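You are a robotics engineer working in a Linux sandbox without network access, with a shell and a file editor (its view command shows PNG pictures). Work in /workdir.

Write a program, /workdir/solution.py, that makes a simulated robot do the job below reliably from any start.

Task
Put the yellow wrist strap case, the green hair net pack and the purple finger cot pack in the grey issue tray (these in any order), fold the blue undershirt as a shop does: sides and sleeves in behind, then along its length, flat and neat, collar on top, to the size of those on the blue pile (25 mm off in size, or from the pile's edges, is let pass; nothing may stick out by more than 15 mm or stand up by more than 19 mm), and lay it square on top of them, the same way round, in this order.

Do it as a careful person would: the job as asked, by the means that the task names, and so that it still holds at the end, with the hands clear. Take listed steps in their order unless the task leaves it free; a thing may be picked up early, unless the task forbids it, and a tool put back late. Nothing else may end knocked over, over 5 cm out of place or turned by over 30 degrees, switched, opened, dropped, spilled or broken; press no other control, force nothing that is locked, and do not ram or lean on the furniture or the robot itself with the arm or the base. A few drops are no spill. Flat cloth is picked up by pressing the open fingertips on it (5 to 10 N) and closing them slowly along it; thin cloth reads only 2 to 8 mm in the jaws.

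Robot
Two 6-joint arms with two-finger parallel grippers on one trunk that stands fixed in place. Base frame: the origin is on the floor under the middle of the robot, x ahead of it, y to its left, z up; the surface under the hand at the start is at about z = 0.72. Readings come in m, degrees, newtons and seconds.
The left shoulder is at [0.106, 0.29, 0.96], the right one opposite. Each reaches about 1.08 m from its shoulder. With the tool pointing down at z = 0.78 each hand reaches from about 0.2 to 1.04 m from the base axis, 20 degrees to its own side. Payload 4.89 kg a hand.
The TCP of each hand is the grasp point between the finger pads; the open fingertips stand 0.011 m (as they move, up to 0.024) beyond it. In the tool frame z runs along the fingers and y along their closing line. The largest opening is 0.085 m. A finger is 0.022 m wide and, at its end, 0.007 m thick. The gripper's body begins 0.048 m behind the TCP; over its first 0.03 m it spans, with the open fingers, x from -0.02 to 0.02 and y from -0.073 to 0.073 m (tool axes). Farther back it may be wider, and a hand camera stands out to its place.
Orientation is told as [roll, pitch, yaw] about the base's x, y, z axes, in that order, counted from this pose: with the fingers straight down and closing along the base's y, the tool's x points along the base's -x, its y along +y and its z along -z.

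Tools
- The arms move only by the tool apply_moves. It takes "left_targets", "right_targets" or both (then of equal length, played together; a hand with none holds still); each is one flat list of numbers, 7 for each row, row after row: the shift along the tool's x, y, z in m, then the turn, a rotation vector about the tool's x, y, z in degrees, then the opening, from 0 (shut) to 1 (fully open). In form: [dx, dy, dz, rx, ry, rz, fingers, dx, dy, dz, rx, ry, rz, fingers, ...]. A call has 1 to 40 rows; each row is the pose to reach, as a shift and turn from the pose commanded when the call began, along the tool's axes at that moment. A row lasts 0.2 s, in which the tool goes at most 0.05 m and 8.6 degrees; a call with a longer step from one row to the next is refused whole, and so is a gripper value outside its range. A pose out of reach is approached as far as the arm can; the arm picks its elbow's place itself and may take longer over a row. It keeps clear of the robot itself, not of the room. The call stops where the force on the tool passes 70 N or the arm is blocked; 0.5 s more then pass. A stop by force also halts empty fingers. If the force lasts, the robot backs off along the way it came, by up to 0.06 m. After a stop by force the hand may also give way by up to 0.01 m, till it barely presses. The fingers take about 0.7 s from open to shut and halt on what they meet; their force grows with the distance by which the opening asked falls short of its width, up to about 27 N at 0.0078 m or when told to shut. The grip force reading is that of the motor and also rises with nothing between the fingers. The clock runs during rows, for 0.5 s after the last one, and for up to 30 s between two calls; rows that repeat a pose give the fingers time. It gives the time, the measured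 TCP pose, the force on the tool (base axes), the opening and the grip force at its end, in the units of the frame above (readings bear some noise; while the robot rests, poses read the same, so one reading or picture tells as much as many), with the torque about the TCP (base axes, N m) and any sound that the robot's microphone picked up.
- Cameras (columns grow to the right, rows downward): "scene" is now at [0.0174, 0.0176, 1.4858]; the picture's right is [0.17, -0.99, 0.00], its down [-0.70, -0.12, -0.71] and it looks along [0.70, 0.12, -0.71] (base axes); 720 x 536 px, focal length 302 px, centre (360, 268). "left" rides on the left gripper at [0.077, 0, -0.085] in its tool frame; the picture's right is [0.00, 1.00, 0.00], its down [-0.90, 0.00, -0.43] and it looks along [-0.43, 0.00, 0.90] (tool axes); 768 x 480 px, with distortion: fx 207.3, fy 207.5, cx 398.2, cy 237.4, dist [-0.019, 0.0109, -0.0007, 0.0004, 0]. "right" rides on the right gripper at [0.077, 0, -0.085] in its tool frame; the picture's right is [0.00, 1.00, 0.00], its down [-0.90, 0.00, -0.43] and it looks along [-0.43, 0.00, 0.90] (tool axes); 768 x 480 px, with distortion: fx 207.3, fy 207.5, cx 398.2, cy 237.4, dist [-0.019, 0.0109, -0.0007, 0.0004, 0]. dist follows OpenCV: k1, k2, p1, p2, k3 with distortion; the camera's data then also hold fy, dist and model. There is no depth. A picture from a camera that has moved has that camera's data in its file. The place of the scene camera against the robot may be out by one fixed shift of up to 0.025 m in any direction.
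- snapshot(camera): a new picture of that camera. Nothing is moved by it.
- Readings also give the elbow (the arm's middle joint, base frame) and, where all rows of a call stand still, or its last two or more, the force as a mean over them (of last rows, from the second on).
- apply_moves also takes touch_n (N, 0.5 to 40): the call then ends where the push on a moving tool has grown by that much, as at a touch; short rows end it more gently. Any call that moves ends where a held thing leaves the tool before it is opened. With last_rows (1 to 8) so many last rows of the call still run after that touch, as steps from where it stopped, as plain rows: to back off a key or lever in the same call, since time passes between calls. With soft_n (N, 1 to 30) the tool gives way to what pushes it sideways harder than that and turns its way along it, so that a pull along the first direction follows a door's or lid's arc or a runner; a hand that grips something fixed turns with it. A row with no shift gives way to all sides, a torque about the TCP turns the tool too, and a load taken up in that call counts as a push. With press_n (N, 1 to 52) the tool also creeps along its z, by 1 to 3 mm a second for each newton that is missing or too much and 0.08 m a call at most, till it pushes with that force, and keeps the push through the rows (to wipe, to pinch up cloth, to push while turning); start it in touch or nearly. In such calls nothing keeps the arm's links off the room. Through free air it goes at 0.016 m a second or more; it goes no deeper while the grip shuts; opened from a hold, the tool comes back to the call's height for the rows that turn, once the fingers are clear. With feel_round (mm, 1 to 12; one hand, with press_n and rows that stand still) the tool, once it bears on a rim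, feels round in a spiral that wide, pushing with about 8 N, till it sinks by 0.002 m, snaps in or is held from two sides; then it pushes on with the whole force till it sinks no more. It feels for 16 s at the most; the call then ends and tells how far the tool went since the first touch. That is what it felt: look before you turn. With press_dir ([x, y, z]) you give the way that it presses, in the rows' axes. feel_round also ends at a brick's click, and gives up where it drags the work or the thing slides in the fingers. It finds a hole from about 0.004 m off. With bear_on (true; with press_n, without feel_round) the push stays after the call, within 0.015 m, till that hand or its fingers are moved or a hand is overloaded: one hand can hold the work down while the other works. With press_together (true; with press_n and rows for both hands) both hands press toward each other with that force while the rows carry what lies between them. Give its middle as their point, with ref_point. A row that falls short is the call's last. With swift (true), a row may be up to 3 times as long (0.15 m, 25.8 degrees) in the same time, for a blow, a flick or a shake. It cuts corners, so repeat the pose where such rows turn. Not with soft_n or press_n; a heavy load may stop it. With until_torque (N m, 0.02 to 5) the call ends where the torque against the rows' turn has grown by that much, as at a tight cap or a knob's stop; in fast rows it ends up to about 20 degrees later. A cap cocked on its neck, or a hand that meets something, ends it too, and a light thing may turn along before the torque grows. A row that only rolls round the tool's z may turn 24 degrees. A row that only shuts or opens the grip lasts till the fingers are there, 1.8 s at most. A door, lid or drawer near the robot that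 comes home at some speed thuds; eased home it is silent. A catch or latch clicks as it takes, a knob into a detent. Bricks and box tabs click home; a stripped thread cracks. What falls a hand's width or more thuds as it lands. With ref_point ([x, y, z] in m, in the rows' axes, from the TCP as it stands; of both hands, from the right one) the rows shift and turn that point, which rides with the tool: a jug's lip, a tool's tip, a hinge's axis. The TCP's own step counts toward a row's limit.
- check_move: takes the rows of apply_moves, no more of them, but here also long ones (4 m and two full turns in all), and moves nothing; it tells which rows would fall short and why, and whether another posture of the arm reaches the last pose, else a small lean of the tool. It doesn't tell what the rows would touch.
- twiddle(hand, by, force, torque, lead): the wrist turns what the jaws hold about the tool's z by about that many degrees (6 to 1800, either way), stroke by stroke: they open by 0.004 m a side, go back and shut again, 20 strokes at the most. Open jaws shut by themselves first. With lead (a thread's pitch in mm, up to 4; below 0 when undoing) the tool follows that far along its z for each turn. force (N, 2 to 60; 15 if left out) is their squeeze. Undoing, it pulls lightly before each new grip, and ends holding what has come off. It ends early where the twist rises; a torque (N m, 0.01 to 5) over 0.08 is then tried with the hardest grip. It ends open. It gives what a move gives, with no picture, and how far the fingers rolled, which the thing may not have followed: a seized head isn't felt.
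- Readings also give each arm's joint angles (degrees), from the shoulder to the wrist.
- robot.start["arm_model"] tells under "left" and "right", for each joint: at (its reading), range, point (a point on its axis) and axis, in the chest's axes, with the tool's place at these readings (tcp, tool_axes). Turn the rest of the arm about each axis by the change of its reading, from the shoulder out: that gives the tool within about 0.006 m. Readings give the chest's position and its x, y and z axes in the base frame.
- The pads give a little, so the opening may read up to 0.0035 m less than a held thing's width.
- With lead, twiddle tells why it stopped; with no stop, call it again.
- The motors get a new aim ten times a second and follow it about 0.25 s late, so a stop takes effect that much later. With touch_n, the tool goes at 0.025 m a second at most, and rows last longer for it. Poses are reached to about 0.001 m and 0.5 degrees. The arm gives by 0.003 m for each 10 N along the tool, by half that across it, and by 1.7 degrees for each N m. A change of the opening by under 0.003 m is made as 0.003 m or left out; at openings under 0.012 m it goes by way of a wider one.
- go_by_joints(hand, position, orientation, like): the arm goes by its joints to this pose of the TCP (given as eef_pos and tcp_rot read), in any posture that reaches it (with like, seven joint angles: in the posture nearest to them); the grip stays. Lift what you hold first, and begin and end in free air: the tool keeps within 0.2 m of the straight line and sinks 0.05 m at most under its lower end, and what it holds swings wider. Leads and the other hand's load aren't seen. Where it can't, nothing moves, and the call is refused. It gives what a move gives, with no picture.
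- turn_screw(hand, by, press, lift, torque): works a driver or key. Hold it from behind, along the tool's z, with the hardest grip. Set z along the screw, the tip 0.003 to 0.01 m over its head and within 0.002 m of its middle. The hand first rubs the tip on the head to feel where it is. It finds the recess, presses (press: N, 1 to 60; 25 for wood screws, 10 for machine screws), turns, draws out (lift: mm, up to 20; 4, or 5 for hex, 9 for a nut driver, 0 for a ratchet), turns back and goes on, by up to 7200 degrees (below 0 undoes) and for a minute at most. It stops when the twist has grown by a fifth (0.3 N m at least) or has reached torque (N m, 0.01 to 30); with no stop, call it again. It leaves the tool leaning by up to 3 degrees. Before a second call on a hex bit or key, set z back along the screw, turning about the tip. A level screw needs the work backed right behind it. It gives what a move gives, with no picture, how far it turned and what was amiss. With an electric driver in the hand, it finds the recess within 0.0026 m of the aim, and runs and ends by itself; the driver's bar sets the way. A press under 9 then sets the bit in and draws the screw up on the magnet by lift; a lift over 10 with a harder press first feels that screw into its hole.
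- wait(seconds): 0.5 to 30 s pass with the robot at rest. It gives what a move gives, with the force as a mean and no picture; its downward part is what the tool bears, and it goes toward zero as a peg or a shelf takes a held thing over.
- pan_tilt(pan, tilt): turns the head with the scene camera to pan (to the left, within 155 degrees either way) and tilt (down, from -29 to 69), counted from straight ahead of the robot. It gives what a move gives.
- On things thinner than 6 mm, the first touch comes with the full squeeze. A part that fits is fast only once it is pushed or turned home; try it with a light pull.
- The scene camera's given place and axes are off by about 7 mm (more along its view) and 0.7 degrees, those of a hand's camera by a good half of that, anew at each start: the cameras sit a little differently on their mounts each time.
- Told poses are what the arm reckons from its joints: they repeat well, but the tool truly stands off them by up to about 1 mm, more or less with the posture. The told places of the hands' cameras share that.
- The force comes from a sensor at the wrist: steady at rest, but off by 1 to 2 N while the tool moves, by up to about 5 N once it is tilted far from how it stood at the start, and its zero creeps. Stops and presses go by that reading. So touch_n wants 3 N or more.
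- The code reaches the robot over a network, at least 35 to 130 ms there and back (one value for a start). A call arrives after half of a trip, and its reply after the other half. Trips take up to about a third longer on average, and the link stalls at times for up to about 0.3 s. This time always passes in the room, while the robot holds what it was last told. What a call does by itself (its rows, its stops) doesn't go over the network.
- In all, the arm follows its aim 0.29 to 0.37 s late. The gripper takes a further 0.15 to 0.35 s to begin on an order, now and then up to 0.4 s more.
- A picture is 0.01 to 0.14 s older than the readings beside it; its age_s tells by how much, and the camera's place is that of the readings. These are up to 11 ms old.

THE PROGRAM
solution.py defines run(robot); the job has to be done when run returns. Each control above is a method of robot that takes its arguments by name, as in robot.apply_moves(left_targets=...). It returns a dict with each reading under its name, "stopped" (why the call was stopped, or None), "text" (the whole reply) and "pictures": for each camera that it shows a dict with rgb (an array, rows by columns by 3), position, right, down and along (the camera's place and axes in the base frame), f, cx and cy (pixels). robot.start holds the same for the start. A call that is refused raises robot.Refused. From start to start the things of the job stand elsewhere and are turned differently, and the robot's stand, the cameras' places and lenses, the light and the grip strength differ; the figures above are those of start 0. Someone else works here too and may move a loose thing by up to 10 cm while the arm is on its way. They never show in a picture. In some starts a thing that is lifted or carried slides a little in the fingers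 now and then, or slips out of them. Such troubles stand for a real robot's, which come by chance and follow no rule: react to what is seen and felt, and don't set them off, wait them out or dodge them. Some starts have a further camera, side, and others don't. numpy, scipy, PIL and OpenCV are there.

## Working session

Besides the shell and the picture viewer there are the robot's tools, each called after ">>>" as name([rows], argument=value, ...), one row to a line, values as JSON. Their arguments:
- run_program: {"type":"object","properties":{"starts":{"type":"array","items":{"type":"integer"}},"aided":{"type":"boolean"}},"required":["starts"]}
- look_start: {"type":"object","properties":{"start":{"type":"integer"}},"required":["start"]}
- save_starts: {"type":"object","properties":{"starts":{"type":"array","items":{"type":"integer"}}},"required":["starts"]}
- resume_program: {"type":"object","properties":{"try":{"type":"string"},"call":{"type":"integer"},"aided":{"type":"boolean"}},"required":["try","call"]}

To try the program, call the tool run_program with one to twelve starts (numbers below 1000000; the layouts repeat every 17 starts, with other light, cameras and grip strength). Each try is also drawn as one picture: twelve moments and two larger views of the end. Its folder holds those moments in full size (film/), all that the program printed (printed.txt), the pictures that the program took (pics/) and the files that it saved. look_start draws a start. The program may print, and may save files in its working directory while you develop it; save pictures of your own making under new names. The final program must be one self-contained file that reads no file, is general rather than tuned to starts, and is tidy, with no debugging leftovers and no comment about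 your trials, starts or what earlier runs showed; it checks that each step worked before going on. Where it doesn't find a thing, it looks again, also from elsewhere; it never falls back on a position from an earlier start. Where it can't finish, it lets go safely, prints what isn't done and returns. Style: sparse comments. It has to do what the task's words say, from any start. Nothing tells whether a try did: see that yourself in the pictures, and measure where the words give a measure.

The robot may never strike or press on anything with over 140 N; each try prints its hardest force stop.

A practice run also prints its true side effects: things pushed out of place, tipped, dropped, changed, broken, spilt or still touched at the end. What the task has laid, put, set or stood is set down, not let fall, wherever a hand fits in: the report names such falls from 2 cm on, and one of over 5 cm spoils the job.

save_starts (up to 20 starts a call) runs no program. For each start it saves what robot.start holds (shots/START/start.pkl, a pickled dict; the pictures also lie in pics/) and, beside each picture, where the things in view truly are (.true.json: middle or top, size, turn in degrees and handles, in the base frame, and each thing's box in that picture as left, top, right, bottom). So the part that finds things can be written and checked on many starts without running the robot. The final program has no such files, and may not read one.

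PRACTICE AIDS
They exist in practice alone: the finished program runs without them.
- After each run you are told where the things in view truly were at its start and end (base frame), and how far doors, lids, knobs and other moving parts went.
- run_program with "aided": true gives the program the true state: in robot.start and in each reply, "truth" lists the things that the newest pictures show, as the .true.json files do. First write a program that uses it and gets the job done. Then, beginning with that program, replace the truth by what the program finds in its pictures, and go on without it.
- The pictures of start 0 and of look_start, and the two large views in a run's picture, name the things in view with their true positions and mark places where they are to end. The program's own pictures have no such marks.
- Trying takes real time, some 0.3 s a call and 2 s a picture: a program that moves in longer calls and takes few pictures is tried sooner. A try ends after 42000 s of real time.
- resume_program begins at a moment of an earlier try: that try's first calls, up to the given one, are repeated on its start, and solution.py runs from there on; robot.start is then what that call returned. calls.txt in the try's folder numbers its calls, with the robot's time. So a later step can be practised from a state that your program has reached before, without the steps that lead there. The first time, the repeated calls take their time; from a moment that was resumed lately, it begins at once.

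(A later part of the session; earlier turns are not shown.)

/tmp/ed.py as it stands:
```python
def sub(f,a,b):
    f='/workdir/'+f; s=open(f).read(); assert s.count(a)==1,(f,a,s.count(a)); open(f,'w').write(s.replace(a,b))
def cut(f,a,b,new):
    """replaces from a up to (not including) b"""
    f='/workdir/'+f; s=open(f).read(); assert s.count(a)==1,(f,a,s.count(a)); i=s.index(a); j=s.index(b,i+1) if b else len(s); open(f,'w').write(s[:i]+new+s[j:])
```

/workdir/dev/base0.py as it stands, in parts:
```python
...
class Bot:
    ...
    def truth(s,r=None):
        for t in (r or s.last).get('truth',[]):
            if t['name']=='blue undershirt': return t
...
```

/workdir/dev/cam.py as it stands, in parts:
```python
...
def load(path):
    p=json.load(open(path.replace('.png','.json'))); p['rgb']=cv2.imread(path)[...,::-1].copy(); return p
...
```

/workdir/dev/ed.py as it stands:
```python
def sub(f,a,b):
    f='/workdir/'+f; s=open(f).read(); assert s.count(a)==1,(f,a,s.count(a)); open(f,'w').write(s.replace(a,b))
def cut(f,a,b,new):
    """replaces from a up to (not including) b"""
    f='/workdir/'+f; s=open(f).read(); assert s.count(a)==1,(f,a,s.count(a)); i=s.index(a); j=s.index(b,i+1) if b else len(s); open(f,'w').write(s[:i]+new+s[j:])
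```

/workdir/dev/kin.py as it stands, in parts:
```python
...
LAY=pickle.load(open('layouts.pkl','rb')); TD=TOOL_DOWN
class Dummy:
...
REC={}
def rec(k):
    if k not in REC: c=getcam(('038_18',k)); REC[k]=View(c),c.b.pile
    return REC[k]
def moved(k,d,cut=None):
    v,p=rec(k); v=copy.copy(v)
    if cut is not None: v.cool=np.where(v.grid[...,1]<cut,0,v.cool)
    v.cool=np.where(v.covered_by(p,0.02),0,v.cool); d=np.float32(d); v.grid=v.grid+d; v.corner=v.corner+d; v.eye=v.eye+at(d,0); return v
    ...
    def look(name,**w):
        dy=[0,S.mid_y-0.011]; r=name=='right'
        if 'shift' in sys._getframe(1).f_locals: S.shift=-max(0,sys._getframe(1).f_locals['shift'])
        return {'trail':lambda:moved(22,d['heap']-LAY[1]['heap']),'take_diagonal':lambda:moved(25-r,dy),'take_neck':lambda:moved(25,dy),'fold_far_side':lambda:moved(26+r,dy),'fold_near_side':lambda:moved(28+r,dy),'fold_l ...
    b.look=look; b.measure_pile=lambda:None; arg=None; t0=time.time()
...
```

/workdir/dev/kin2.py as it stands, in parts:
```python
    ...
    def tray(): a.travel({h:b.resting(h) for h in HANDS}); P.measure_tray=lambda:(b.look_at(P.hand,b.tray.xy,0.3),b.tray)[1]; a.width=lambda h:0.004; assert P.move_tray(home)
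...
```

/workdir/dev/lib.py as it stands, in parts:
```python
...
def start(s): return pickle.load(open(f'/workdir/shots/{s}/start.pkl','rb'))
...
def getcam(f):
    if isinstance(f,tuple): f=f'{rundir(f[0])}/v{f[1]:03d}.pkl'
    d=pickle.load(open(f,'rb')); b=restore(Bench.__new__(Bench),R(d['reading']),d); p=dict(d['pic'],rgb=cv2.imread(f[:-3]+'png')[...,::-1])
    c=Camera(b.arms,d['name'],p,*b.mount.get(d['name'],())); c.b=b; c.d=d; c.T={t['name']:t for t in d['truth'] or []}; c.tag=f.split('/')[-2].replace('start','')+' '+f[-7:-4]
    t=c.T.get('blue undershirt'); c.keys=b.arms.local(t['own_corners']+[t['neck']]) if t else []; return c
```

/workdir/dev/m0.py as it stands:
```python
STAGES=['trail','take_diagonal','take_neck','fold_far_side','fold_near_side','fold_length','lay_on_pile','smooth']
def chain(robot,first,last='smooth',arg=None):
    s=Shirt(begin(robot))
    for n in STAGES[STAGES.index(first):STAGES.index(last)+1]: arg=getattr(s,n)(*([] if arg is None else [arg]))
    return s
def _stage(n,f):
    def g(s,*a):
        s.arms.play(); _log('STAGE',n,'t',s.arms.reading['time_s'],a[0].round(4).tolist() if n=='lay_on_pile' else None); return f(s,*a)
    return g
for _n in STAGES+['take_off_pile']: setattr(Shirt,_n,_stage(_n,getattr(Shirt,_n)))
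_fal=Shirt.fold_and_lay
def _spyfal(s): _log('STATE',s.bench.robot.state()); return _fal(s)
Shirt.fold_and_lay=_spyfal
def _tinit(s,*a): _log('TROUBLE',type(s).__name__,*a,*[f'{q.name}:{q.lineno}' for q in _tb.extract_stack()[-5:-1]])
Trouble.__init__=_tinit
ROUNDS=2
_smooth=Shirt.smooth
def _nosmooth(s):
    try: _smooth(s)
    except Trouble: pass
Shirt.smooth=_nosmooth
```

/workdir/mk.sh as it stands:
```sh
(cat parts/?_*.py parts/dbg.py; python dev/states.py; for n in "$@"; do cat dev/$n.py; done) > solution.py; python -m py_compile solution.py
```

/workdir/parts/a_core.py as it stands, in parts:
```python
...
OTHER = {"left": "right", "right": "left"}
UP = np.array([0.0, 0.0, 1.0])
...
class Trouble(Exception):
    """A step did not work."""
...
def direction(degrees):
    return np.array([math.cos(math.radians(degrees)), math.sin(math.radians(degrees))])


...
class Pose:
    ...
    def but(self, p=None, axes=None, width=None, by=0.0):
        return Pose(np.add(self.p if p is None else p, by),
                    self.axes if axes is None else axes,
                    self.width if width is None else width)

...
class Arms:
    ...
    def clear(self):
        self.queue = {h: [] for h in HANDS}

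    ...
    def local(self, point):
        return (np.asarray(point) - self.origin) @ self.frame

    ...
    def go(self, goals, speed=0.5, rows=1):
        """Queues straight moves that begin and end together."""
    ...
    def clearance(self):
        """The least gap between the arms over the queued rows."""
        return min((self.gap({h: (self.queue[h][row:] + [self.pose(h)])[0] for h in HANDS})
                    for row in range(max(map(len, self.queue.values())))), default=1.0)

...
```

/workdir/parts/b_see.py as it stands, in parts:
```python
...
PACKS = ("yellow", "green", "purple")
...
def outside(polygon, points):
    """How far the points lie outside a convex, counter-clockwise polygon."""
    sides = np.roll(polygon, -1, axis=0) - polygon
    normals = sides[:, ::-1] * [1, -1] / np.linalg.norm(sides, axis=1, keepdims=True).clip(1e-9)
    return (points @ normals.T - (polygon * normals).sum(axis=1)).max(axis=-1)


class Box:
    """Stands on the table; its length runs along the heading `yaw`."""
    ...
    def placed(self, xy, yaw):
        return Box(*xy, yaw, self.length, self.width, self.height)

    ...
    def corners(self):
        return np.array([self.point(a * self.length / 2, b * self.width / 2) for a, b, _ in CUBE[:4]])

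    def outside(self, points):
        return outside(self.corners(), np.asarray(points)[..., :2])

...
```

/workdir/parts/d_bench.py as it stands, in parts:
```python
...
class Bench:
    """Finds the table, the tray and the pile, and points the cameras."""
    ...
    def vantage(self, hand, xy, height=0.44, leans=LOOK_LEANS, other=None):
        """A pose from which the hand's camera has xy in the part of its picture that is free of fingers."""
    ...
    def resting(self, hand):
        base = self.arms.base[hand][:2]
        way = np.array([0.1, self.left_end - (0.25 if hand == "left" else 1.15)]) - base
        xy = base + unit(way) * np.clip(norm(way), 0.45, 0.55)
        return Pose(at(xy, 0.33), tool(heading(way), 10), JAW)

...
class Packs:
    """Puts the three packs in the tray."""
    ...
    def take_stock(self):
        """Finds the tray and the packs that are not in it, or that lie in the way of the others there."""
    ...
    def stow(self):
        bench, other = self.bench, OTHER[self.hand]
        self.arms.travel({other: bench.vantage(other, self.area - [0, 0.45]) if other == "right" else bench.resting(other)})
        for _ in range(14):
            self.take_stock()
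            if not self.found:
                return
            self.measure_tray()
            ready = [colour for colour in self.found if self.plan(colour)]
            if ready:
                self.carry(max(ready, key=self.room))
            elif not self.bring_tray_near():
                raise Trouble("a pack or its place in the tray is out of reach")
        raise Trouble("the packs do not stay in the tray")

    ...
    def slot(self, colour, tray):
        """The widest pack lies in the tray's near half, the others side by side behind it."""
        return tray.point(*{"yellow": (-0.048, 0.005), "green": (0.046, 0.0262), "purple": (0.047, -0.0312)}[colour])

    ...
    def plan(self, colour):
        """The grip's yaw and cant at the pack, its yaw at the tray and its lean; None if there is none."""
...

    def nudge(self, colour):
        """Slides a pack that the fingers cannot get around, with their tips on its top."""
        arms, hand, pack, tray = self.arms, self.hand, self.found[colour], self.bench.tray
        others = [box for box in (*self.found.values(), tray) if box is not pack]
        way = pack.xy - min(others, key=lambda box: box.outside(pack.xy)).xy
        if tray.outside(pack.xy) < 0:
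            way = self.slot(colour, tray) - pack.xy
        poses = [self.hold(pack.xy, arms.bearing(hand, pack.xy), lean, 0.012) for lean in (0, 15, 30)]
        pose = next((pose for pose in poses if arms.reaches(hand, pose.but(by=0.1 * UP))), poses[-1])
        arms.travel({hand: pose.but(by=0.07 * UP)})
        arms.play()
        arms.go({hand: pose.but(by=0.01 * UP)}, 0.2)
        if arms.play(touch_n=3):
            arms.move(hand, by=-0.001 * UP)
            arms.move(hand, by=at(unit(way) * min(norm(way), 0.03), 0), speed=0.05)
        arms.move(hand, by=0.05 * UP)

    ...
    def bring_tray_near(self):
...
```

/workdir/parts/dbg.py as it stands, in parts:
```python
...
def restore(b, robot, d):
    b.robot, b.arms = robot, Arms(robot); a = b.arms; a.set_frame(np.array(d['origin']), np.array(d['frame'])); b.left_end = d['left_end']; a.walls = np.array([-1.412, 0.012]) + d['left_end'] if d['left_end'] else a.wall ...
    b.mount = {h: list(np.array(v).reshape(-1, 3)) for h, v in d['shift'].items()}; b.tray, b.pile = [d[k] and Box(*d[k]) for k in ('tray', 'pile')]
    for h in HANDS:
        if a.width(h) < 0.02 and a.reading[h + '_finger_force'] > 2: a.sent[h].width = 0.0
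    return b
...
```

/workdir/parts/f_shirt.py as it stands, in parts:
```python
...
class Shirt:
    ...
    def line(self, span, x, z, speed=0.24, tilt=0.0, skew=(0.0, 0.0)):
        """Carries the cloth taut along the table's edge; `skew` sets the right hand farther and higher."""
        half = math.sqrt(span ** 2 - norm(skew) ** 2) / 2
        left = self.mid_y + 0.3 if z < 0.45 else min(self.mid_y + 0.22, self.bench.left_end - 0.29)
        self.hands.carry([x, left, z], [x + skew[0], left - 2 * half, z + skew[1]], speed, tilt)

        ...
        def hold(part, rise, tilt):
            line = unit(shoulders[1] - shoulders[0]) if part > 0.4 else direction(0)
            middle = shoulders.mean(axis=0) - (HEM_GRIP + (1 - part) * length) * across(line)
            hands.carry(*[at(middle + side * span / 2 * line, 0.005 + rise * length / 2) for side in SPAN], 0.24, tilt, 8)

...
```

```bash
cd /workdir && sed -i "s#f='/workdir/'+f;#f='/workdir/'+('' if '/' in f else 'parts/')+f;#" dev/ed.py && cp dev/ed.py /tmp/ed.py && python /tmp/e1.py && cd dev && python - <<'EOF'
from ed import *
sub('dev/kin.py',"'take_diagonal':lambda:moved(25-r,dy)","'take_diagonal':lambda:diag(S,r)")
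sub('dev/kin.py',"def rec(k):\n    if k not in REC: c=getcam(('038_18',k))","""def diag(S,r):
    S.nd=getattr(S,'nd',0)+r; k=('062_52',36) if S.nd==1 and r else ('063_52',40+r)
    return moved(k,[0,S.pile_y-rec(k)[1].corners()[:,1].max()])
def rec(k):
    if k not in REC: c=getcam(k if isinstance(k,tuple) else ('038_18',k))""")
EOF
python kin.py | cut -c1-400; grep -h STATE ../runs/06[23]*/log.txt | sed -E "s/.*'left_end': ([0-9.]{5}).*'tray': \[([0-9.]{5})[0-9]*, ([0-9.]{5}).*/\1 \2 \3/"
```

```text
0 mid 0.08 t 82.6 cpu 4 ('take_diagonal', ['take_diagonal:94', 'attempt', 'take_corner'], 'a move is out of reach or brings the arms too', "('left',([0.12,0.405,0.544]),([-0.,0.,-1.]),True,101)('right',([0.12,-0.355,0.544]),([-0.,0.,-1.]),True,-6)") ('take_neck', ['attempt', 'take_neck:117', 'stretch'], 'a move is out of reach or brings the arms too', "('left',([0.12,0.325,0.511]),([-0.,0.5,-0.87]
1 mid 0.04 t 140.5 cpu 3
2 mid 0.18 t 142.7 cpu 3
3 mid -0.02 t 140.5 cpu 3
4 mid 0.05 t 140.1 cpu 3
5 mid 0.18 t 138.7 cpu 3
6 mid 0.14 t 140.5 cpu 3
7 mid 0.08 t 96.3 cpu 2 ('take_diagonal', ['take_diagonal:94', 'attempt', 'take_corner'], 'a move is out of reach or brings the arms too', "('left',([0.12,0.405,0.544]),([-0.,-0.,-1.]),True,102)('right',([0.12,-0.355,0.544]),([0.,0.,-1.]),True,-7)")
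8 mid 0.14 t 140.9 cpu 3
9 mid 0.13 t 98.1 cpu 3 ('take_diagonal', ['take_diagonal:94', 'attempt', 'take_corner'], 'a move is out of reach or brings the arms too', "('left',([0.12,0.405,0.544]),([0.,-0.,-1.]),True,102)('right',([0.12,-0.355,0.544]),([-0.,0.,-1.]),True,-7)")
10 mid 0.01 t 140.9 cpu 3
11 mid 0.15 t 137.7 cpu 3
12 mid 0.02 t 140.5 cpu 3
13 mid -0.01 t 3.2 cpu 2 ('trail', ['attempt', 'trail:77', 'drape'], 'the hands do not reach far enough to handle t', '') ('take_diagonal', ['take_diagonal:94', 'attempt', 'take_corner'], 'the hands do not reach far enough to handle t', '') ('take_neck', ['attempt', 'take_neck:118', 'comb'], 'the hands do not reach far enough to handle t', '') ('fold_far_side', ['attempt', 'fold_far_side:142', 'co
14 mid -0.01 t 21.0 cpu 2 ('trail', ['attempt', 'trail:77', 'drape'], 'the hands do not reach far enough to handle t', '') ('take_diagonal', ['take_diagonal:94', 'attempt', 'take_corner'], 'the hands do not reach far enough to handle t', '') ('take_neck', ['attempt', 'take_neck:114', 'carry'], 'the hands do not reach far enough to handle t', '') ('fold_far_side', ['attempt', 'fold_far_side:142', '
15 mid 0.19 t 137.9 cpu 3
16 mid 0.23 t 141.7 cpu 3
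STATE {'origin': [0.4584825417249225, 0.004001116526004448, 0.72], 'frame': [[0.9999619230641712, -0.008726535498373935, 0.0], [0.008726535498373935, 0.9999619230641712, 0.0], [0.0, 0.0, 1.0]], 'left_end': 0.6155, 'tray': [0.66, 0.4655, 0.0, 0.2039883728027344, 0.13321185302734379, 0.035], 'pile': [0.364831787109375, -0.4151788330078125, 2.8353383541107178, 0.341210205078125, 0.27141156005859374, 0.057884048613607214], 'shift': {'left': [[-0.0020986324425889564, -0.004442333389323747, -0.001117196294963768], [-0.0021396757229822953, 0.0031522538122029905, 0.0015107461730514123]], 'right': [[0.0026507744952595177, -0.0005537524060579794, 0.0013598378482742683], [-0.005120854584153144, 0.0037566670354663404, 0.0018260523896426828]]}}
STATE {'origin': [0.4584999999999999, 0.0, 0.72], 'frame': [[1.0, 0.0, 0.0], [0.0, 1.0, 0.0], [0.0, 0.0, 1.0]], 'left_end': 0.6225, 'tray': [0.66, 0.47250000000000003, 0.0, 0.2033725738525391, 0.13278662109375003, 0.035], 'pile': [0.35466729736328123, -0.4779051818847656, -17.597320556640625, 0.3423453674316406, 0.27203195190429685, 0.05858404861360725], 'shift': {'left': [[-0.0014548730464757843, -0.001602339016267866, -0.0017082998584064053], [-0.011579128826825383, 0.005755872640354251, 0.0027347931054653787]], 'right': [[-0.0012661083134477696, -0.0012306070167504087, 0.0046962398476869446], [-0.0059455845232798035, -0.0025966021564242147, -0.0012576814720721176]]}}
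STATE {'origin': [0.5054999999999998, 0.0, 0.72], 'frame': [[1.0, 0.0, 0.0], [0.0, 1.0, 0.0], [0.0, 0.0, 1.0]], 'left_end': 0.5715000000000001, 'tray': [0.66, 0.4215000000000001, 0.0, 0.20363865661621097, 0.13330981445312504, 0.035], 'pile': [0.3109393310546875, -0.47075576782226564, -15.787742614746094, 0.34124026489257814, 0.27152352905273436, 0.05708404861360719], 'shift': {'left': [[-0.002869447566766966, 0.0015887569271434503, 0.0006873098792982992], [-0.012810123770877197, 0.001770245246289643, 0.0008501622446670756]], 'right': [[0.0011280105455387253, -0.0023352099497142083, -0.008373078516684425], [-0.009561459953238587, -0.002219547662654644, -0.001037654850600247]]}}
STATE {'origin': [0.4584999999999999, 0.0, 0.72], 'frame': [[1.0, 0.0, 0.0], [0.0, 1.0, 0.0], [0.0, 0.0, 1.0]], 'left_end': 0.6215, 'tray': [0.66, 0.47150000000000003, 0.0, 0.2046321716308594, 0.13319970703125003, 0.035], 'pile': [0.2908394775390625, -0.5610067138671875, 7.255712509155273, 0.34175729370117186, 0.27191644287109373, 0.05838404861360727], 'shift': {'left': [[0.001169651058292133, -0.0036369923408005374, 0.004417895951502578], [-0.01439547519391257, -0.003011393784165628, -0.0014452096635281424]], 'right': [[0.0023584160555835164, 0.0013438366530470606, 0.00412861577649636], [-0.007112432527406237, -0.0028394937504649382, -0.0013516926713114114]]}}
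STATE {'origin': [0.4604999999999999, 0.0, 0.72], 'frame': [[1.0, 0.0, 0.0], [0.0, 1.0, 0.0], [0.0, 0.0, 1.0]], 'left_end': 0.6775, 'tray': [0.66, 0.5275, 0.0, 0.20770622253417972, 0.13626962280273439, 0.035], 'pile': [0.27515740966796876, -0.3799510192871094, 14.070406913757324, 0.34063650512695315, 0.2714787292480469, 0.05738404861360727], 'shift': {'left': [[0.0018232306224362916, -0.006097858652103285, 0.0037565934159524417], [-0.020491446866613836, -0.00023210788244677102, -4.12208366081214e-05]], 'right': [[0.002673382567498046, 0.0005211904324337188, 0.006719782448560362], [-0.0036509020311458846, 0.0002985469722453948, 0.0001325626514013138]]}}
STATE {'origin': [0.4584825417249225, 0.004001116526004448, 0.72], 'frame': [[0.9999619230641712, -0.008726535498373935, 0.0], [0.008726535498373935, 0.9999619230641712, 0.0], [0.0, 0.0, 1.0]], 'left_end': 0.6655, 'tray': [0.66, 0.5155, 0.0, 0.20170263671875002, 0.13331597900390627, 0.035], 'pile': [0.34849627685546875, -0.3549926147460937, -15.5406494140625, 0.34142694091796877, 0.2714660949707031, 0.057684048613607236], 'shift': {'left': [[-0.005783847810853801, 0.002532240641771283, 0.0026390728777883894], [-0.006999976353206326, 0.007306954055845386, 0.003440321599777008]], 'right': [[-0.00507393411277169, 0.0029145071302842723, 0.005088141757937325], [-0.009289720145112208, 0.0030058287225171454, 0.00145018492414876]]}}
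STATE {'origin': [0.5105, 0.0, 0.72], 'frame': [[1.0, 0.0, 0.0], [0.0, 1.0, 0.0], [0.0, 0.0, 1.0]], 'left_end': 0.5715000000000001, 'tray': [0.66, 0.4215000000000001, 0.0, 0.20310658264160159, 0.13324124145507815, 0.035], 'pile': [0.3469843444824219, -0.5261853637695313, -0.5371780395507812, 0.33981982421875, 0.270783447265625, 0.057784048613607225], 'shift': {'left': [[0.0004523794839605047, -0.002813898373865509, 0.002438527098624399], [0.007308038119082558, -0.00499517056706219, -0.0023733418183328418]], 'right': [[0.0014295083983495997, 0.0013184394452497004, 0.0030416903238241065], [-0.0017448057409549895, 0.0072340743062440154, 0.003436843162649213]]}}
STATE {'origin': [0.4584999999999999, 0.0, 0.72], 'frame': [[1.0, 0.0, 0.0], [0.0, 1.0, 0.0], [0.0, 0.0, 1.0]], 'left_end': 0.6215, 'tray': [0.66, 0.47150000000000003, 0.0, 0.20223237609863284, 0.13185874938964845, 0.035], 'pile': [0.2881361083984375, -0.39726409912109373, -5.9970550537109375, 0.34012939453125, 0.27093304443359373, 0.05708404861360719], 'shift': {'left': [[0.003009858646639785, -0.00017087699085991095, 0.004565527227706245], [-0.001542078421060395, -0.003424467989889905, -0.0016405213802495179]], 'right': [[-0.00017923075265121867, -0.003173725785069351, 0.0032607896807704977], [-0.007230881349791189, 0.0019891856199767883, 0.0009325165846641095]]}}
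STATE {'origin': [0.4584825417249225, 0.004001116526004448, 0.72], 'frame': [[0.9999619230641712, -0.008726535498373935, 0.0], [0.008726535498373935, 0.9999619230641712, 0.0], [0.0, 0.0, 1.0]], 'left_end': 0.6165, 'tray': [0.66, 0.4665, 0.0, 0.20341950988769533, 0.13286831665039064, 0.035], 'pile': [0.364818359375, -0.4150311279296875, 2.6566858291625977, 0.34094775390625, 0.27195013427734377, 0.05818404861360718], 'shift': {'left': [[-0.002100558460778157, -0.004441967199631026, -0.001117622620348064], [-0.0021338635951560544, 0.0031612564168250513, 0.001500072542387635]], 'right': [[0.0026493379234351724, -0.000556563506004917, 0.0013629634040884702], [-0.005129536103354311, 0.003758306280910078, 0.0017977626766603593]]}}
STATE {'origin': [0.4584825417249225, 0.004001116526004448, 0.72], 'frame': [[0.9999619230641712, -0.008726535498373935, 0.0], [0.008726535498373935, 0.9999619230641712, 0.0], [0.0, 0.0, 1.0]], 'left_end': 0.6165, 'tray': [0.66, 0.4665, 0.0, 0.20333605957031253, 0.13289126586914066, 0.035], 'pile': [0.3237320861816406, -0.43593524169921877, 17.693561553955078, 0.3423434753417969, 0.27188644409179685, 0.05628404861360728], 'shift': {'left': [[-0.0035285334387036064, -0.0023561360684704706, 0.004869185474314433], [-0.010958012038466424, -0.0008164756501247289, -0.00043499685929727845]], 'right': [[0.0005517697673827882, 0.003295910570200544, 0.00548582739445276], [-0.0029228928525201103, 0.00386647726456721, 0.0018391700919027907]]}}
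STATE {'origin': [0.5065, 0.0, 0.72], 'frame': [[1.0, 0.0, 0.0], [0.0, 1.0, 0.0], [0.0, 0.0, 1.0]], 'left_end': 0.5735000000000001, 'tray': [0.66, 0.4235000000000001, 0.0, 0.20422239685058596, 0.1340006256103516, 0.035], 'pile': [0.2858160095214844, -0.5665466918945312, 19.658905029296875, 0.34195562744140623, 0.2721025695800781, 0.05758404861360725], 'shift': {'left': [[0.001502738753022399, 0.0023119891069636237, 0.0032853685901142776], [-0.009176087986297926, -0.003269987462695228, -0.0015892730682517703]], 'right': [[0.005120904592243219, -0.0011703227749548014, 0.0065712398360010795], [-0.008446626662407735, 0.003194875535374334, 0.0015593637027387158]]}}
0.571 0.655 0.425
STATE {'origin': [0.3956262440738733, -0.3956262440738732, 0.72], 'frame': [[0.7071067811865475, 0.7071067811865476, 0.0], [-0.7071067811865476, 0.7071067811865475, 0.0], [0.0, 0.0, 1.0]], 'left_end': 0.6195, 'tray': [0.61, 0.46950000000000003, 0.0, 0.2048201599121094, 0.1344578552246094, 0.035], 'pile': [0.28855206298828123, -0.563423583984375, 3.9217379093170166, 0.34184033203125, 0.27246197509765624, 0.05818404861360718], 'shift': {'left': [[0.0018219966018995048, -0.0020750977390399427, 0.0048743158095313766], [-0.011145929199369027, -0.00024137234002813754, -0.00010070943145270803]], 'right': [[0.003498045448950045, 0.00023954365434480343, -0.0007756220806744896], [-0.014029778912084541, 0.004168754857545343, 0.0020451233280218183]]}}
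STATE {'origin': [0.5584787340313396, -0.004873770075841843, 0.72], 'frame': [[0.9999619230641712, 0.008726535498373935, 0.0], [-0.008726535498373935, 0.9999619230641712, 0.0], [0.0, 0.0, 1.0]], 'left_end': 0.5795000000000001, 'tray': [0.61, 0.4295000000000001, 0.0, 0.20504783630371096, 0.13374015808105472, 0.035], 'pile': [0.32960723876953124, -0.49479830932617186, -17.750457763671875, 0.3423383483886719, 0.27161526489257815, 0.05868404861360724], 'shift': {'left': [[-0.0015204137835125183, -0.002748744247192032, -0.006409146019822547], [-0.005555523063876232, 0.003209202738058855, 0.0015822596416147456]], 'right': [[0.0009785766047276806, -0.0014902486476022123, 0.0076973068686856955], [-0.0057111369470668315, -0.0008988572690385153, -0.0004152105595347937]]}}
STATE {'origin': [0.5105, 0.0, 0.72], 'frame': [[1.0, 0.0, 0.0], [0.0, 1.0, 0.0], [0.0, 0.0, 1.0]], 'left_end': 0.5705, 'tray': [0.66, 0.4205, 0.0, 0.20232287597656254, 0.13311531066894533, 0.035], 'pile': [0.3472169189453125, -0.5260909423828125, -0.5270309448242188, 0.3399776306152344, 0.2704866638183594, 0.05808404861360719], 'shift': {'left': [[0.0004484520693312191, -0.0028188631321292984, 0.0024326993861170836], [0.007308038119082558, -0.005002449361738468, -0.0023571837680646263]], 'right': [[0.0014391834268694347, 0.0013166118918980557, 0.003044774428250824], [-0.0017713777110890134, 0.007221564341813622, 0.0034498047619147833]]}}
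0.621 0.601 0.471
STATE {'origin': [0.45648261787879413, 0.0039836634550077, 0.72], 'frame': [[0.9999619230641712, -0.008726535498373935, 0.0], [0.008726535498373935, 0.9999619230641712, 0.0], [0.0, 0.0, 1.0]], 'left_end': 0.6165, 'tray': [0.65, 0.4665, 0.0, 0.20258934020996097, 0.13267687988281254, 0.035], 'pile': [0.31662640380859375, -0.49361700439453127, -1.7315750122070312, 0.339404541015625, 0.27085626220703124, 0.05828404861360717], 'shift': {'left': [[0.001346904610300573, -0.003343300689208075, 0.0018052591543769438], [-0.0004454649893878113, 0.00494688153293215, 0.002358354700371107]], 'right': [[-0.0017802788288949513, 0.001227340624761704, -0.004864617720994707], [-0.007553532789409254, -0.0002000035351856613, -0.00010923396849530749]]}}
STATE {'origin': [0.5074999999999998, 0.0, 0.72], 'frame': [[1.0, 0.0, 0.0], [0.0, 1.0, 0.0], [0.0, 0.0, 1.0]], 'left_end': 0.5705, 'tray': [0.66, 0.4205, 0.0, 0.20292637634277347, 0.13324388122558595, 0.035], 'pile': [0.23793203735351562, -0.46315325927734374, 0.9385141134262085, 0.34147344970703125, 0.2708520202636719, 0.05838404861360727], 'shift': {'left': [[-0.003462256564898141, -0.0031900426365000243, 0.005453879139952773], [-0.0018646489427429566, -0.004960513503315428, -0.0023468640747679377]], 'right': [[0.0007903884805441723, 0.0015558740215931032, -0.003540144748077065], [-0.002172873150535474, 0.007144939101472006, 0.0033785249076114933]]}}
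STATE {'origin': [0.4604999999999999, 0.0, 0.72], 'frame': [[1.0, 0.0, 0.0], [0.0, 1.0, 0.0], [0.0, 0.0, 1.0]], 'left_end': 0.6215, 'tray': [0.66, 0.47150000000000003, 0.0, 0.20274702453613283, 0.1319810791015625, 0.035], 'pile': [0.3515817260742187, -0.4788671875, -17.71906280517578, 0.340633056640625, 0.2714284057617187, 0.05838404861360727], 'shift': {'left': [[-0.0024631694118854132, 0.0010282309126348629, -0.003332396966743458], [0.001142360053567912, 0.006727678022962053, 0.003247159940415021]], 'right': [[0.0014403698090712715, -0.0037216676544015452, 0.008255991834101545], [-0.004124885180194345, -0.002843929766220203, -0.0013310942586029755]]}}
```

```bash
cd /workdir/dev && python - <<'EOF'
from ed import *
sub('f_shirt.py',"left = self.mid_y + 0.3 if z < 0.45 else min(self.mid_y + 0.22, self.bench.left_end - 0.29)","left = self.mid_y + 0.3 if z < 0.45 else min(self.mid_y - 0.07, self.bench.left_end - 0.58) + half")
EOF
python kin.py '[0,1,2,3,4,5,6,7,8,9,10,11,12,15,16]' | cut -c1-300; ls; python - <<'EOF'
import pickle
L=pickle.load(open('layouts.pkl','rb'))
for s,d in L.items(): print(s,{k:([round(float(x),2) for x in v] if hasattr(v,'__len__') else round(v,3)) for k,v in d.items() if k in('origin','left_end','tray','pile','heap')})
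EOF
```

```text
0 mid 0.08 t 142.3 cpu 4
1 mid 0.04 t 140.7 cpu 3
2 mid 0.18 t 142.7 cpu 3
3 mid -0.02 t 140.7 cpu 3
4 mid 0.05 t 140.3 cpu 3
5 mid 0.18 t 138.5 cpu 3
6 mid 0.14 t 140.5 cpu 3
7 mid 0.08 t 140.3 cpu 2
8 mid 0.14 t 140.9 cpu 3
9 mid 0.13 t 141.7 cpu 3
10 mid 0.01 t 141.1 cpu 3
11 mid 0.15 t 137.7 cpu 3
12 mid 0.02 t 140.7 cpu 3
15 mid 0.19 t 137.5 cpu 3
16 mid 0.23 t 141.3 cpu 3
base0.py
both.sh
calls.py
cam.py
cloth.py
cmp.py
core_old.py
cu.py
dry.py
e1.py
e2.py
e3.py
e4.py
e5.py
e6.py
e_common.py
ed.py
f1.py
f2.py
f3.py
f_bag.py
f_lay.py
face.py
fake.py
fin.py
fm.py
g0.py
hm.py
jit.py
kin.py
kin2.py
lay.py
layouts.pkl
lib.py
load.py
load1.txt
load2.txt
log.txt
m0.py
m1.py
m2.py
mklay.py
mont.py
near.py
p1.py
p2.py
p3.py
park.py
pk.py
pl.py
pr.py
pt.py
pv.py
raw.py
rp.py
rv.py
sh.py
sho.py
st.py
states.py
t1.py
t2.py
t3.py
t4.py
tr.sh
two.sh
x1.py
x2.py
x3.py
x4.py
z.py
zm.py
0 {'origin': [0.56, 0.0, 0.72], 'left_end': 0.575, 'tray': [0.49, 0.24, 19.5, 0.2, 0.13, 0.04], 'pile': [0.32, -0.51, -19.43, 0.34, 0.27, 0.06], 'heap': [0.19, -0.09]}
1 {'origin': [0.5, 0.0, 0.72], 'left_end': 0.575, 'tray': [0.45, 0.36, -11.0, 0.2, 0.13, 0.04], 'pile': [0.36, -0.51, -1.68, 0.34, 0.27, 0.06], 'heap': [0.29, -0.05]}
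2 {'origin': [0.56, -0.0, 0.72], 'left_end': 0.625, 'tray': [0.37, 0.46, 2.5, 0.2, 0.13, 0.04], 'pile': [0.28, -0.4, -13.33, 0.34, 0.27, 0.06], 'heap': [0.25, -0.08]}
3 {'origin': [0.51, 0.0, 0.72], 'left_end': 0.575, 'tray': [0.49, 0.28, -34.5, 0.2, 0.13, 0.04], 'pile': [0.31, -0.56, 0.37, 0.34, 0.27, 0.06], 'heap': [0.22, -0.17]}
4 {'origin': [0.46, 0.0, 0.72], 'left_end': 0.625, 'tray': [0.43, 0.4, -33.0, 0.2, 0.13, 0.04], 'pile': [0.3, -0.5, -2.93, 0.34, 0.27, 0.06], 'heap': [0.23, -0.03]}
5 {'origin': [0.46, 0.0, 0.72], 'left_end': 0.625, 'tray': [0.44, 0.27, 5.0, 0.2, 0.13, 0.04], 'pile': [0.29, -0.38, -5.45, 0.34, 0.27, 0.06], 'heap': [0.19, 0.01]}
6 {'origin': [0.46, 0.0, 0.72], 'left_end': 0.625, 'tray': [0.45, 0.41, 27.0, 0.2, 0.13, 0.04], 'pile': [0.37, -0.41, 2.17, 0.34, 0.27, 0.06], 'heap': [0.26, -0.01]}
7 {'origin': [0.51, 0.0, 0.72], 'left_end': 0.575, 'tray': [0.37, 0.27, -1.0, 0.2, 0.13, 0.04], 'pile': [0.23, -0.46, 0.49, 0.34, 0.27, 0.06], 'heap': [0.22, -0.15]}
8 {'origin': [0.46, 0.0, 0.72], 'left_end': 0.625, 'tray': [0.44, 0.36, 27.0, 0.2, 0.13, 0.04], 'pile': [0.33, -0.45, -18.14, 0.34, 0.27, 0.06], 'heap': [0.32, -0.07]}
9 {'origin': [0.51, 0.0, 0.72], 'left_end': 0.575, 'tray': [0.39, 0.33, 27.5, 0.2, 0.13, 0.04], 'pile': [0.3, -0.46, -17.07, 0.34, 0.27, 0.06], 'heap': [0.26, -0.12]}
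10 {'origin': [0.46, 0.0, 0.72], 'left_end': 0.625, 'tray': [0.44, 0.41, 35.0, 0.2, 0.13, 0.04], 'pile': [0.27, -0.56, 6.77, 0.34, 0.27, 0.06], 'heap': [0.28, 0.03]}
11 {'origin': [0.46, 0.0, 0.72], 'left_end': 0.625, 'tray': [0.49, 0.35, 9.0, 0.2, 0.13, 0.04], 'pile': [0.28, -0.44, 16.83, 0.34, 0.27, 0.06], 'heap': [0.27, 0.01]}
12 {'origin': [0.51, 0.0, 0.72], 'left_end': 0.575, 'tray': [0.38, 0.33, -3.5, 0.2, 0.13, 0.04], 'pile': [0.29, -0.57, 17.53, 0.34, 0.27, 0.06], 'heap': [0.2, -0.14]}
13 {'origin': [0.33, -0.33, 0.72], 'left_end': 0.575, 'tray': [0.42, 0.27, 35.0, 0.2, 0.13, 0.04], 'pile': [0.31, -0.57, -4.93, 0.34, 0.27, 0.06], 'heap': [0.26, -0.05]}
14 {'origin': [0.4, -0.4, 0.72], 'left_end': 0.625, 'tray': [0.38, 0.33, 1.0, 0.2, 0.13, 0.04], 'pile': [0.29, -0.57, 4.97, 0.34, 0.27, 0.06], 'heap': [0.25, -0.07]}
15 {'origin': [0.46, 0.0, 0.72], 'left_end': 0.675, 'tray': [0.42, 0.38, 32.0, 0.2, 0.13, 0.04], 'pile': [0.25, -0.39, 11.98, 0.34, 0.27, 0.06], 'heap': [0.3, -0.01]}
16 {'origin': [0.46, 0.0, 0.72], 'left_end': 0.675, 'tray': [0.38, 0.36, 2.0, 0.2, 0.13, 0.04], 'pile': [0.35, -0.36, -16.3, 0.34, 0.27, 0.06], 'heap': [0.29, 0.07]}
```

```bash
cd /workdir/dev && cat > mc.py <<'EOF'
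"""mc.py: pack paths at random places"""
from kin import *
rng=np.random.default_rng(0); bad=none=n=0
for s in range(17):
    b=restore(Bench.__new__(Bench),Dummy(start(s)),LAY[s]); a=b.arms; P=Packs(b); o=OTHER[P.hand]
    a.sent[o]=b.vantage(o,P.area-[0,0.45],other=b.resting('left')) if o=='right' else b.resting(o); T=truth(s); t0=b.tray
    for i in range(30):
        c=PACKS[i%3]; t=[t for k,t in T.items() if k.startswith(c)][0]; xy=a.local(t.get('centre',t.get('top')))[:2]+direction(rng.uniform(0,360))*rng.uniform(0,0.1)*(i%2); xy=np.clip(xy,[0.05,-1],[1,b.left_end-0.06])
        P.found={c:Box(*xy,rng.uniform(-90,90),0.08,0.045,0.028)}; b.tray=t0.placed(np.minimum(t0.xy+direction(rng.uniform(0,360))*rng.uniform(0,0.1)*(1-i%2),[1,b.left_end-0.12]),t0.yaw)
        pl=P.plan(c); n+=1
        if not pl: none+=1; print(s,'none',xy.round(2),b.tray.xy.round(2),i%2,end='; '); continue
        yaw,cant,place,lean=pl; a.clear(); a.sent[P.hand]=P.hold(xy,yaw,lean,0.045,cant).but(by=0.046*UP)
        a.go({P.hand:P.hold(P.slot(c,b.tray),place,lean,0.045).but(by=0.046*UP)},0.24); g=a.clearance()
        if g<0.006: bad+=1; print('\nBAD',s,xy.round(2),np.round(pl),round(g,3))
print(n,none,bad)
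EOF
python mc.py
```

```text
0 none [0.3  0.35] [0.57 0.25] 0; 0 none [0.25 0.34] [0.49 0.24] 1; 0 none [0.1  0.39] [0.56 0.26] 0; 0 none [0.05 0.46] [0.49 0.24] 1; 0 none [0.18 0.41] [0.49 0.24] 1; 0 none [0.1  0.39] [0.47 0.28] 0; 0 none [0.2  0.37] [0.53 0.25] 0; 0 none [0.13 0.43] [0.49 0.24] 1; 0 none [0.19 0.35] [0.49 0.24] 1; 0 none [0.1  0.39] [0.54 0.23] 0; 0 none [0.2  0.37] [0.5 0.2] 0; 0 none [0.1  0.32] [0.49 0.24] 1; 0 none [0.3  0.35] [0.56 0.17] 0; 0 none [0.21 0.37] [0.49 0.24] 1; 0 none [0.1  0.39] [0.52 0.23] 0; 0 none [0.2  0.37] [0.57 0.25] 0; 0 none [0.05 0.39] [0.49 0.24] 1; 0 none [0.2  0.46] [0.49 0.24] 1; 0 none [0.1  0.39] [0.47 0.23] 0; 0 none [0.2  0.37] [0.52 0.27] 0; 0 none [0.11 0.39] [0.49 0.24] 1; 1 none [0.15 0.15] [0.45 0.36] 1; 1 none [0.17 0.24] [0.48 0.44] 0; 1 none [0.19 0.28] [0.45 0.36] 1; 1 none [0.08 0.37] [0.53 0.41] 0; 1 none [0.17 0.24] [0.47 0.41] 0; 1 none [0.11 0.3 ] [0.45 0.36] 1; 1 none [0.08 0.37] [0.53 0.4 ] 0; 1 none [0.17 0.24] [0.45 0.35] 0; 1 none [0.12 0.21] [0.45 0.36] 1; 1 none [0.17 0.24] [0.45 0.4 ] 0; 1 none [0.26 0.24] [0.45 0.36] 1; 1 none [0.17 0.24] [0.41 0.38] 0; 2 none [0.19 0.33] [0.37 0.46] 1; 2 none [0.09 0.32] [0.31 0.48] 0; 2 none [0.31 0.32] [0.37 0.46] 1; 2 none [0.16 0.37] [0.43 0.49] 0; 2 none [0.26 0.26] [0.38 0.46] 0; 2 none [0.22 0.32] [0.37 0.46] 1; 2 none [0.28 0.27] [0.37 0.46] 1; 2 none [0.16 0.37] [0.36 0.45] 0; 2 none [0.26 0.26] [0.37 0.47] 0; 2 none [0.22 0.38] [0.37 0.46] 1; 2 none [0.26 0.25] [0.37 0.46] 1; 2 none [0.16 0.37] [0.41 0.5 ] 0; 2 none [0.19 0.44] [0.37 0.46] 1; 2 none [0.29 0.26] [0.37 0.46] 1; 2 none [0.26 0.26] [0.4 0.5] 0; 2 none [0.1  0.36] [0.37 0.46] 1; 2 none [0.22 0.26] [0.37 0.46] 1; 3 none [0.12 0.48] [0.49 0.28] 1; 4 none [0.11 0.37] [0.47 0.48] 0; 6 none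 [0.07 0.32] [0.42 0.47] 0; 7 none [0.15 0.51] [0.37 0.27] 1; 10 none [0.13 0.38] [0.48 0.5 ] 0; 10 none [0.13 0.38] [0.44 0.5 ] 0; 10 none [0.13 0.38] [0.4  0.48] 0; 11 none [0.17 0.43] [0.48 0.43] 0; 11 none [0.08 0.42] [0.55 0.35] 0; 12 none [0.19 0.37] [0.42 0.36] 0; 12 none [0.19 0.37] [0.35 0.38] 0; 510 61 0
```

```bash
cd /workdir/dev && python - <<'EOF'
from ed import *
sub('d_bench.py','''        for _ in range(14):
            self.take_stock()''','''        tray_near = False
        for _ in range(14):
            self.take_stock()''')
sub('d_bench.py','''            elif not self.bring_tray_near():
                raise Trouble("a pack or its place in the tray is out of reach")
        raise Trouble("the packs do not stay in the tray")''','''            elif tray_near:
                colour = max(self.found, key=lambda colour: self.found[colour].xy[1])
                self.nudge(colour, self.area - [0.1, 0] - self.found[colour].xy)
            tray_near = not ready and not tray_near and self.bring_tray_near()
        raise Trouble("the packs cannot be got into the tray")''')
sub('d_bench.py','''    def nudge(self, colour):''','''    def nudge(self, colour, way=None):''')
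sub('d_bench.py','''        way = pack.xy - min(others, key=lambda box: box.outside(pack.xy)).xy
        if tray.outside(pack.xy) < 0:
            way = self.slot(colour, tray) - pack.xy
''','''        if tray.outside(pack.xy) < 0:
            way = self.slot(colour, tray) - pack.xy
        elif way is None:
            way = pack.xy - min(others, key=lambda box: box.outside(pack.xy)).xy
''')
EOF
cd .. && sh mk.sh m0 m1
```

```text
(no output)
```

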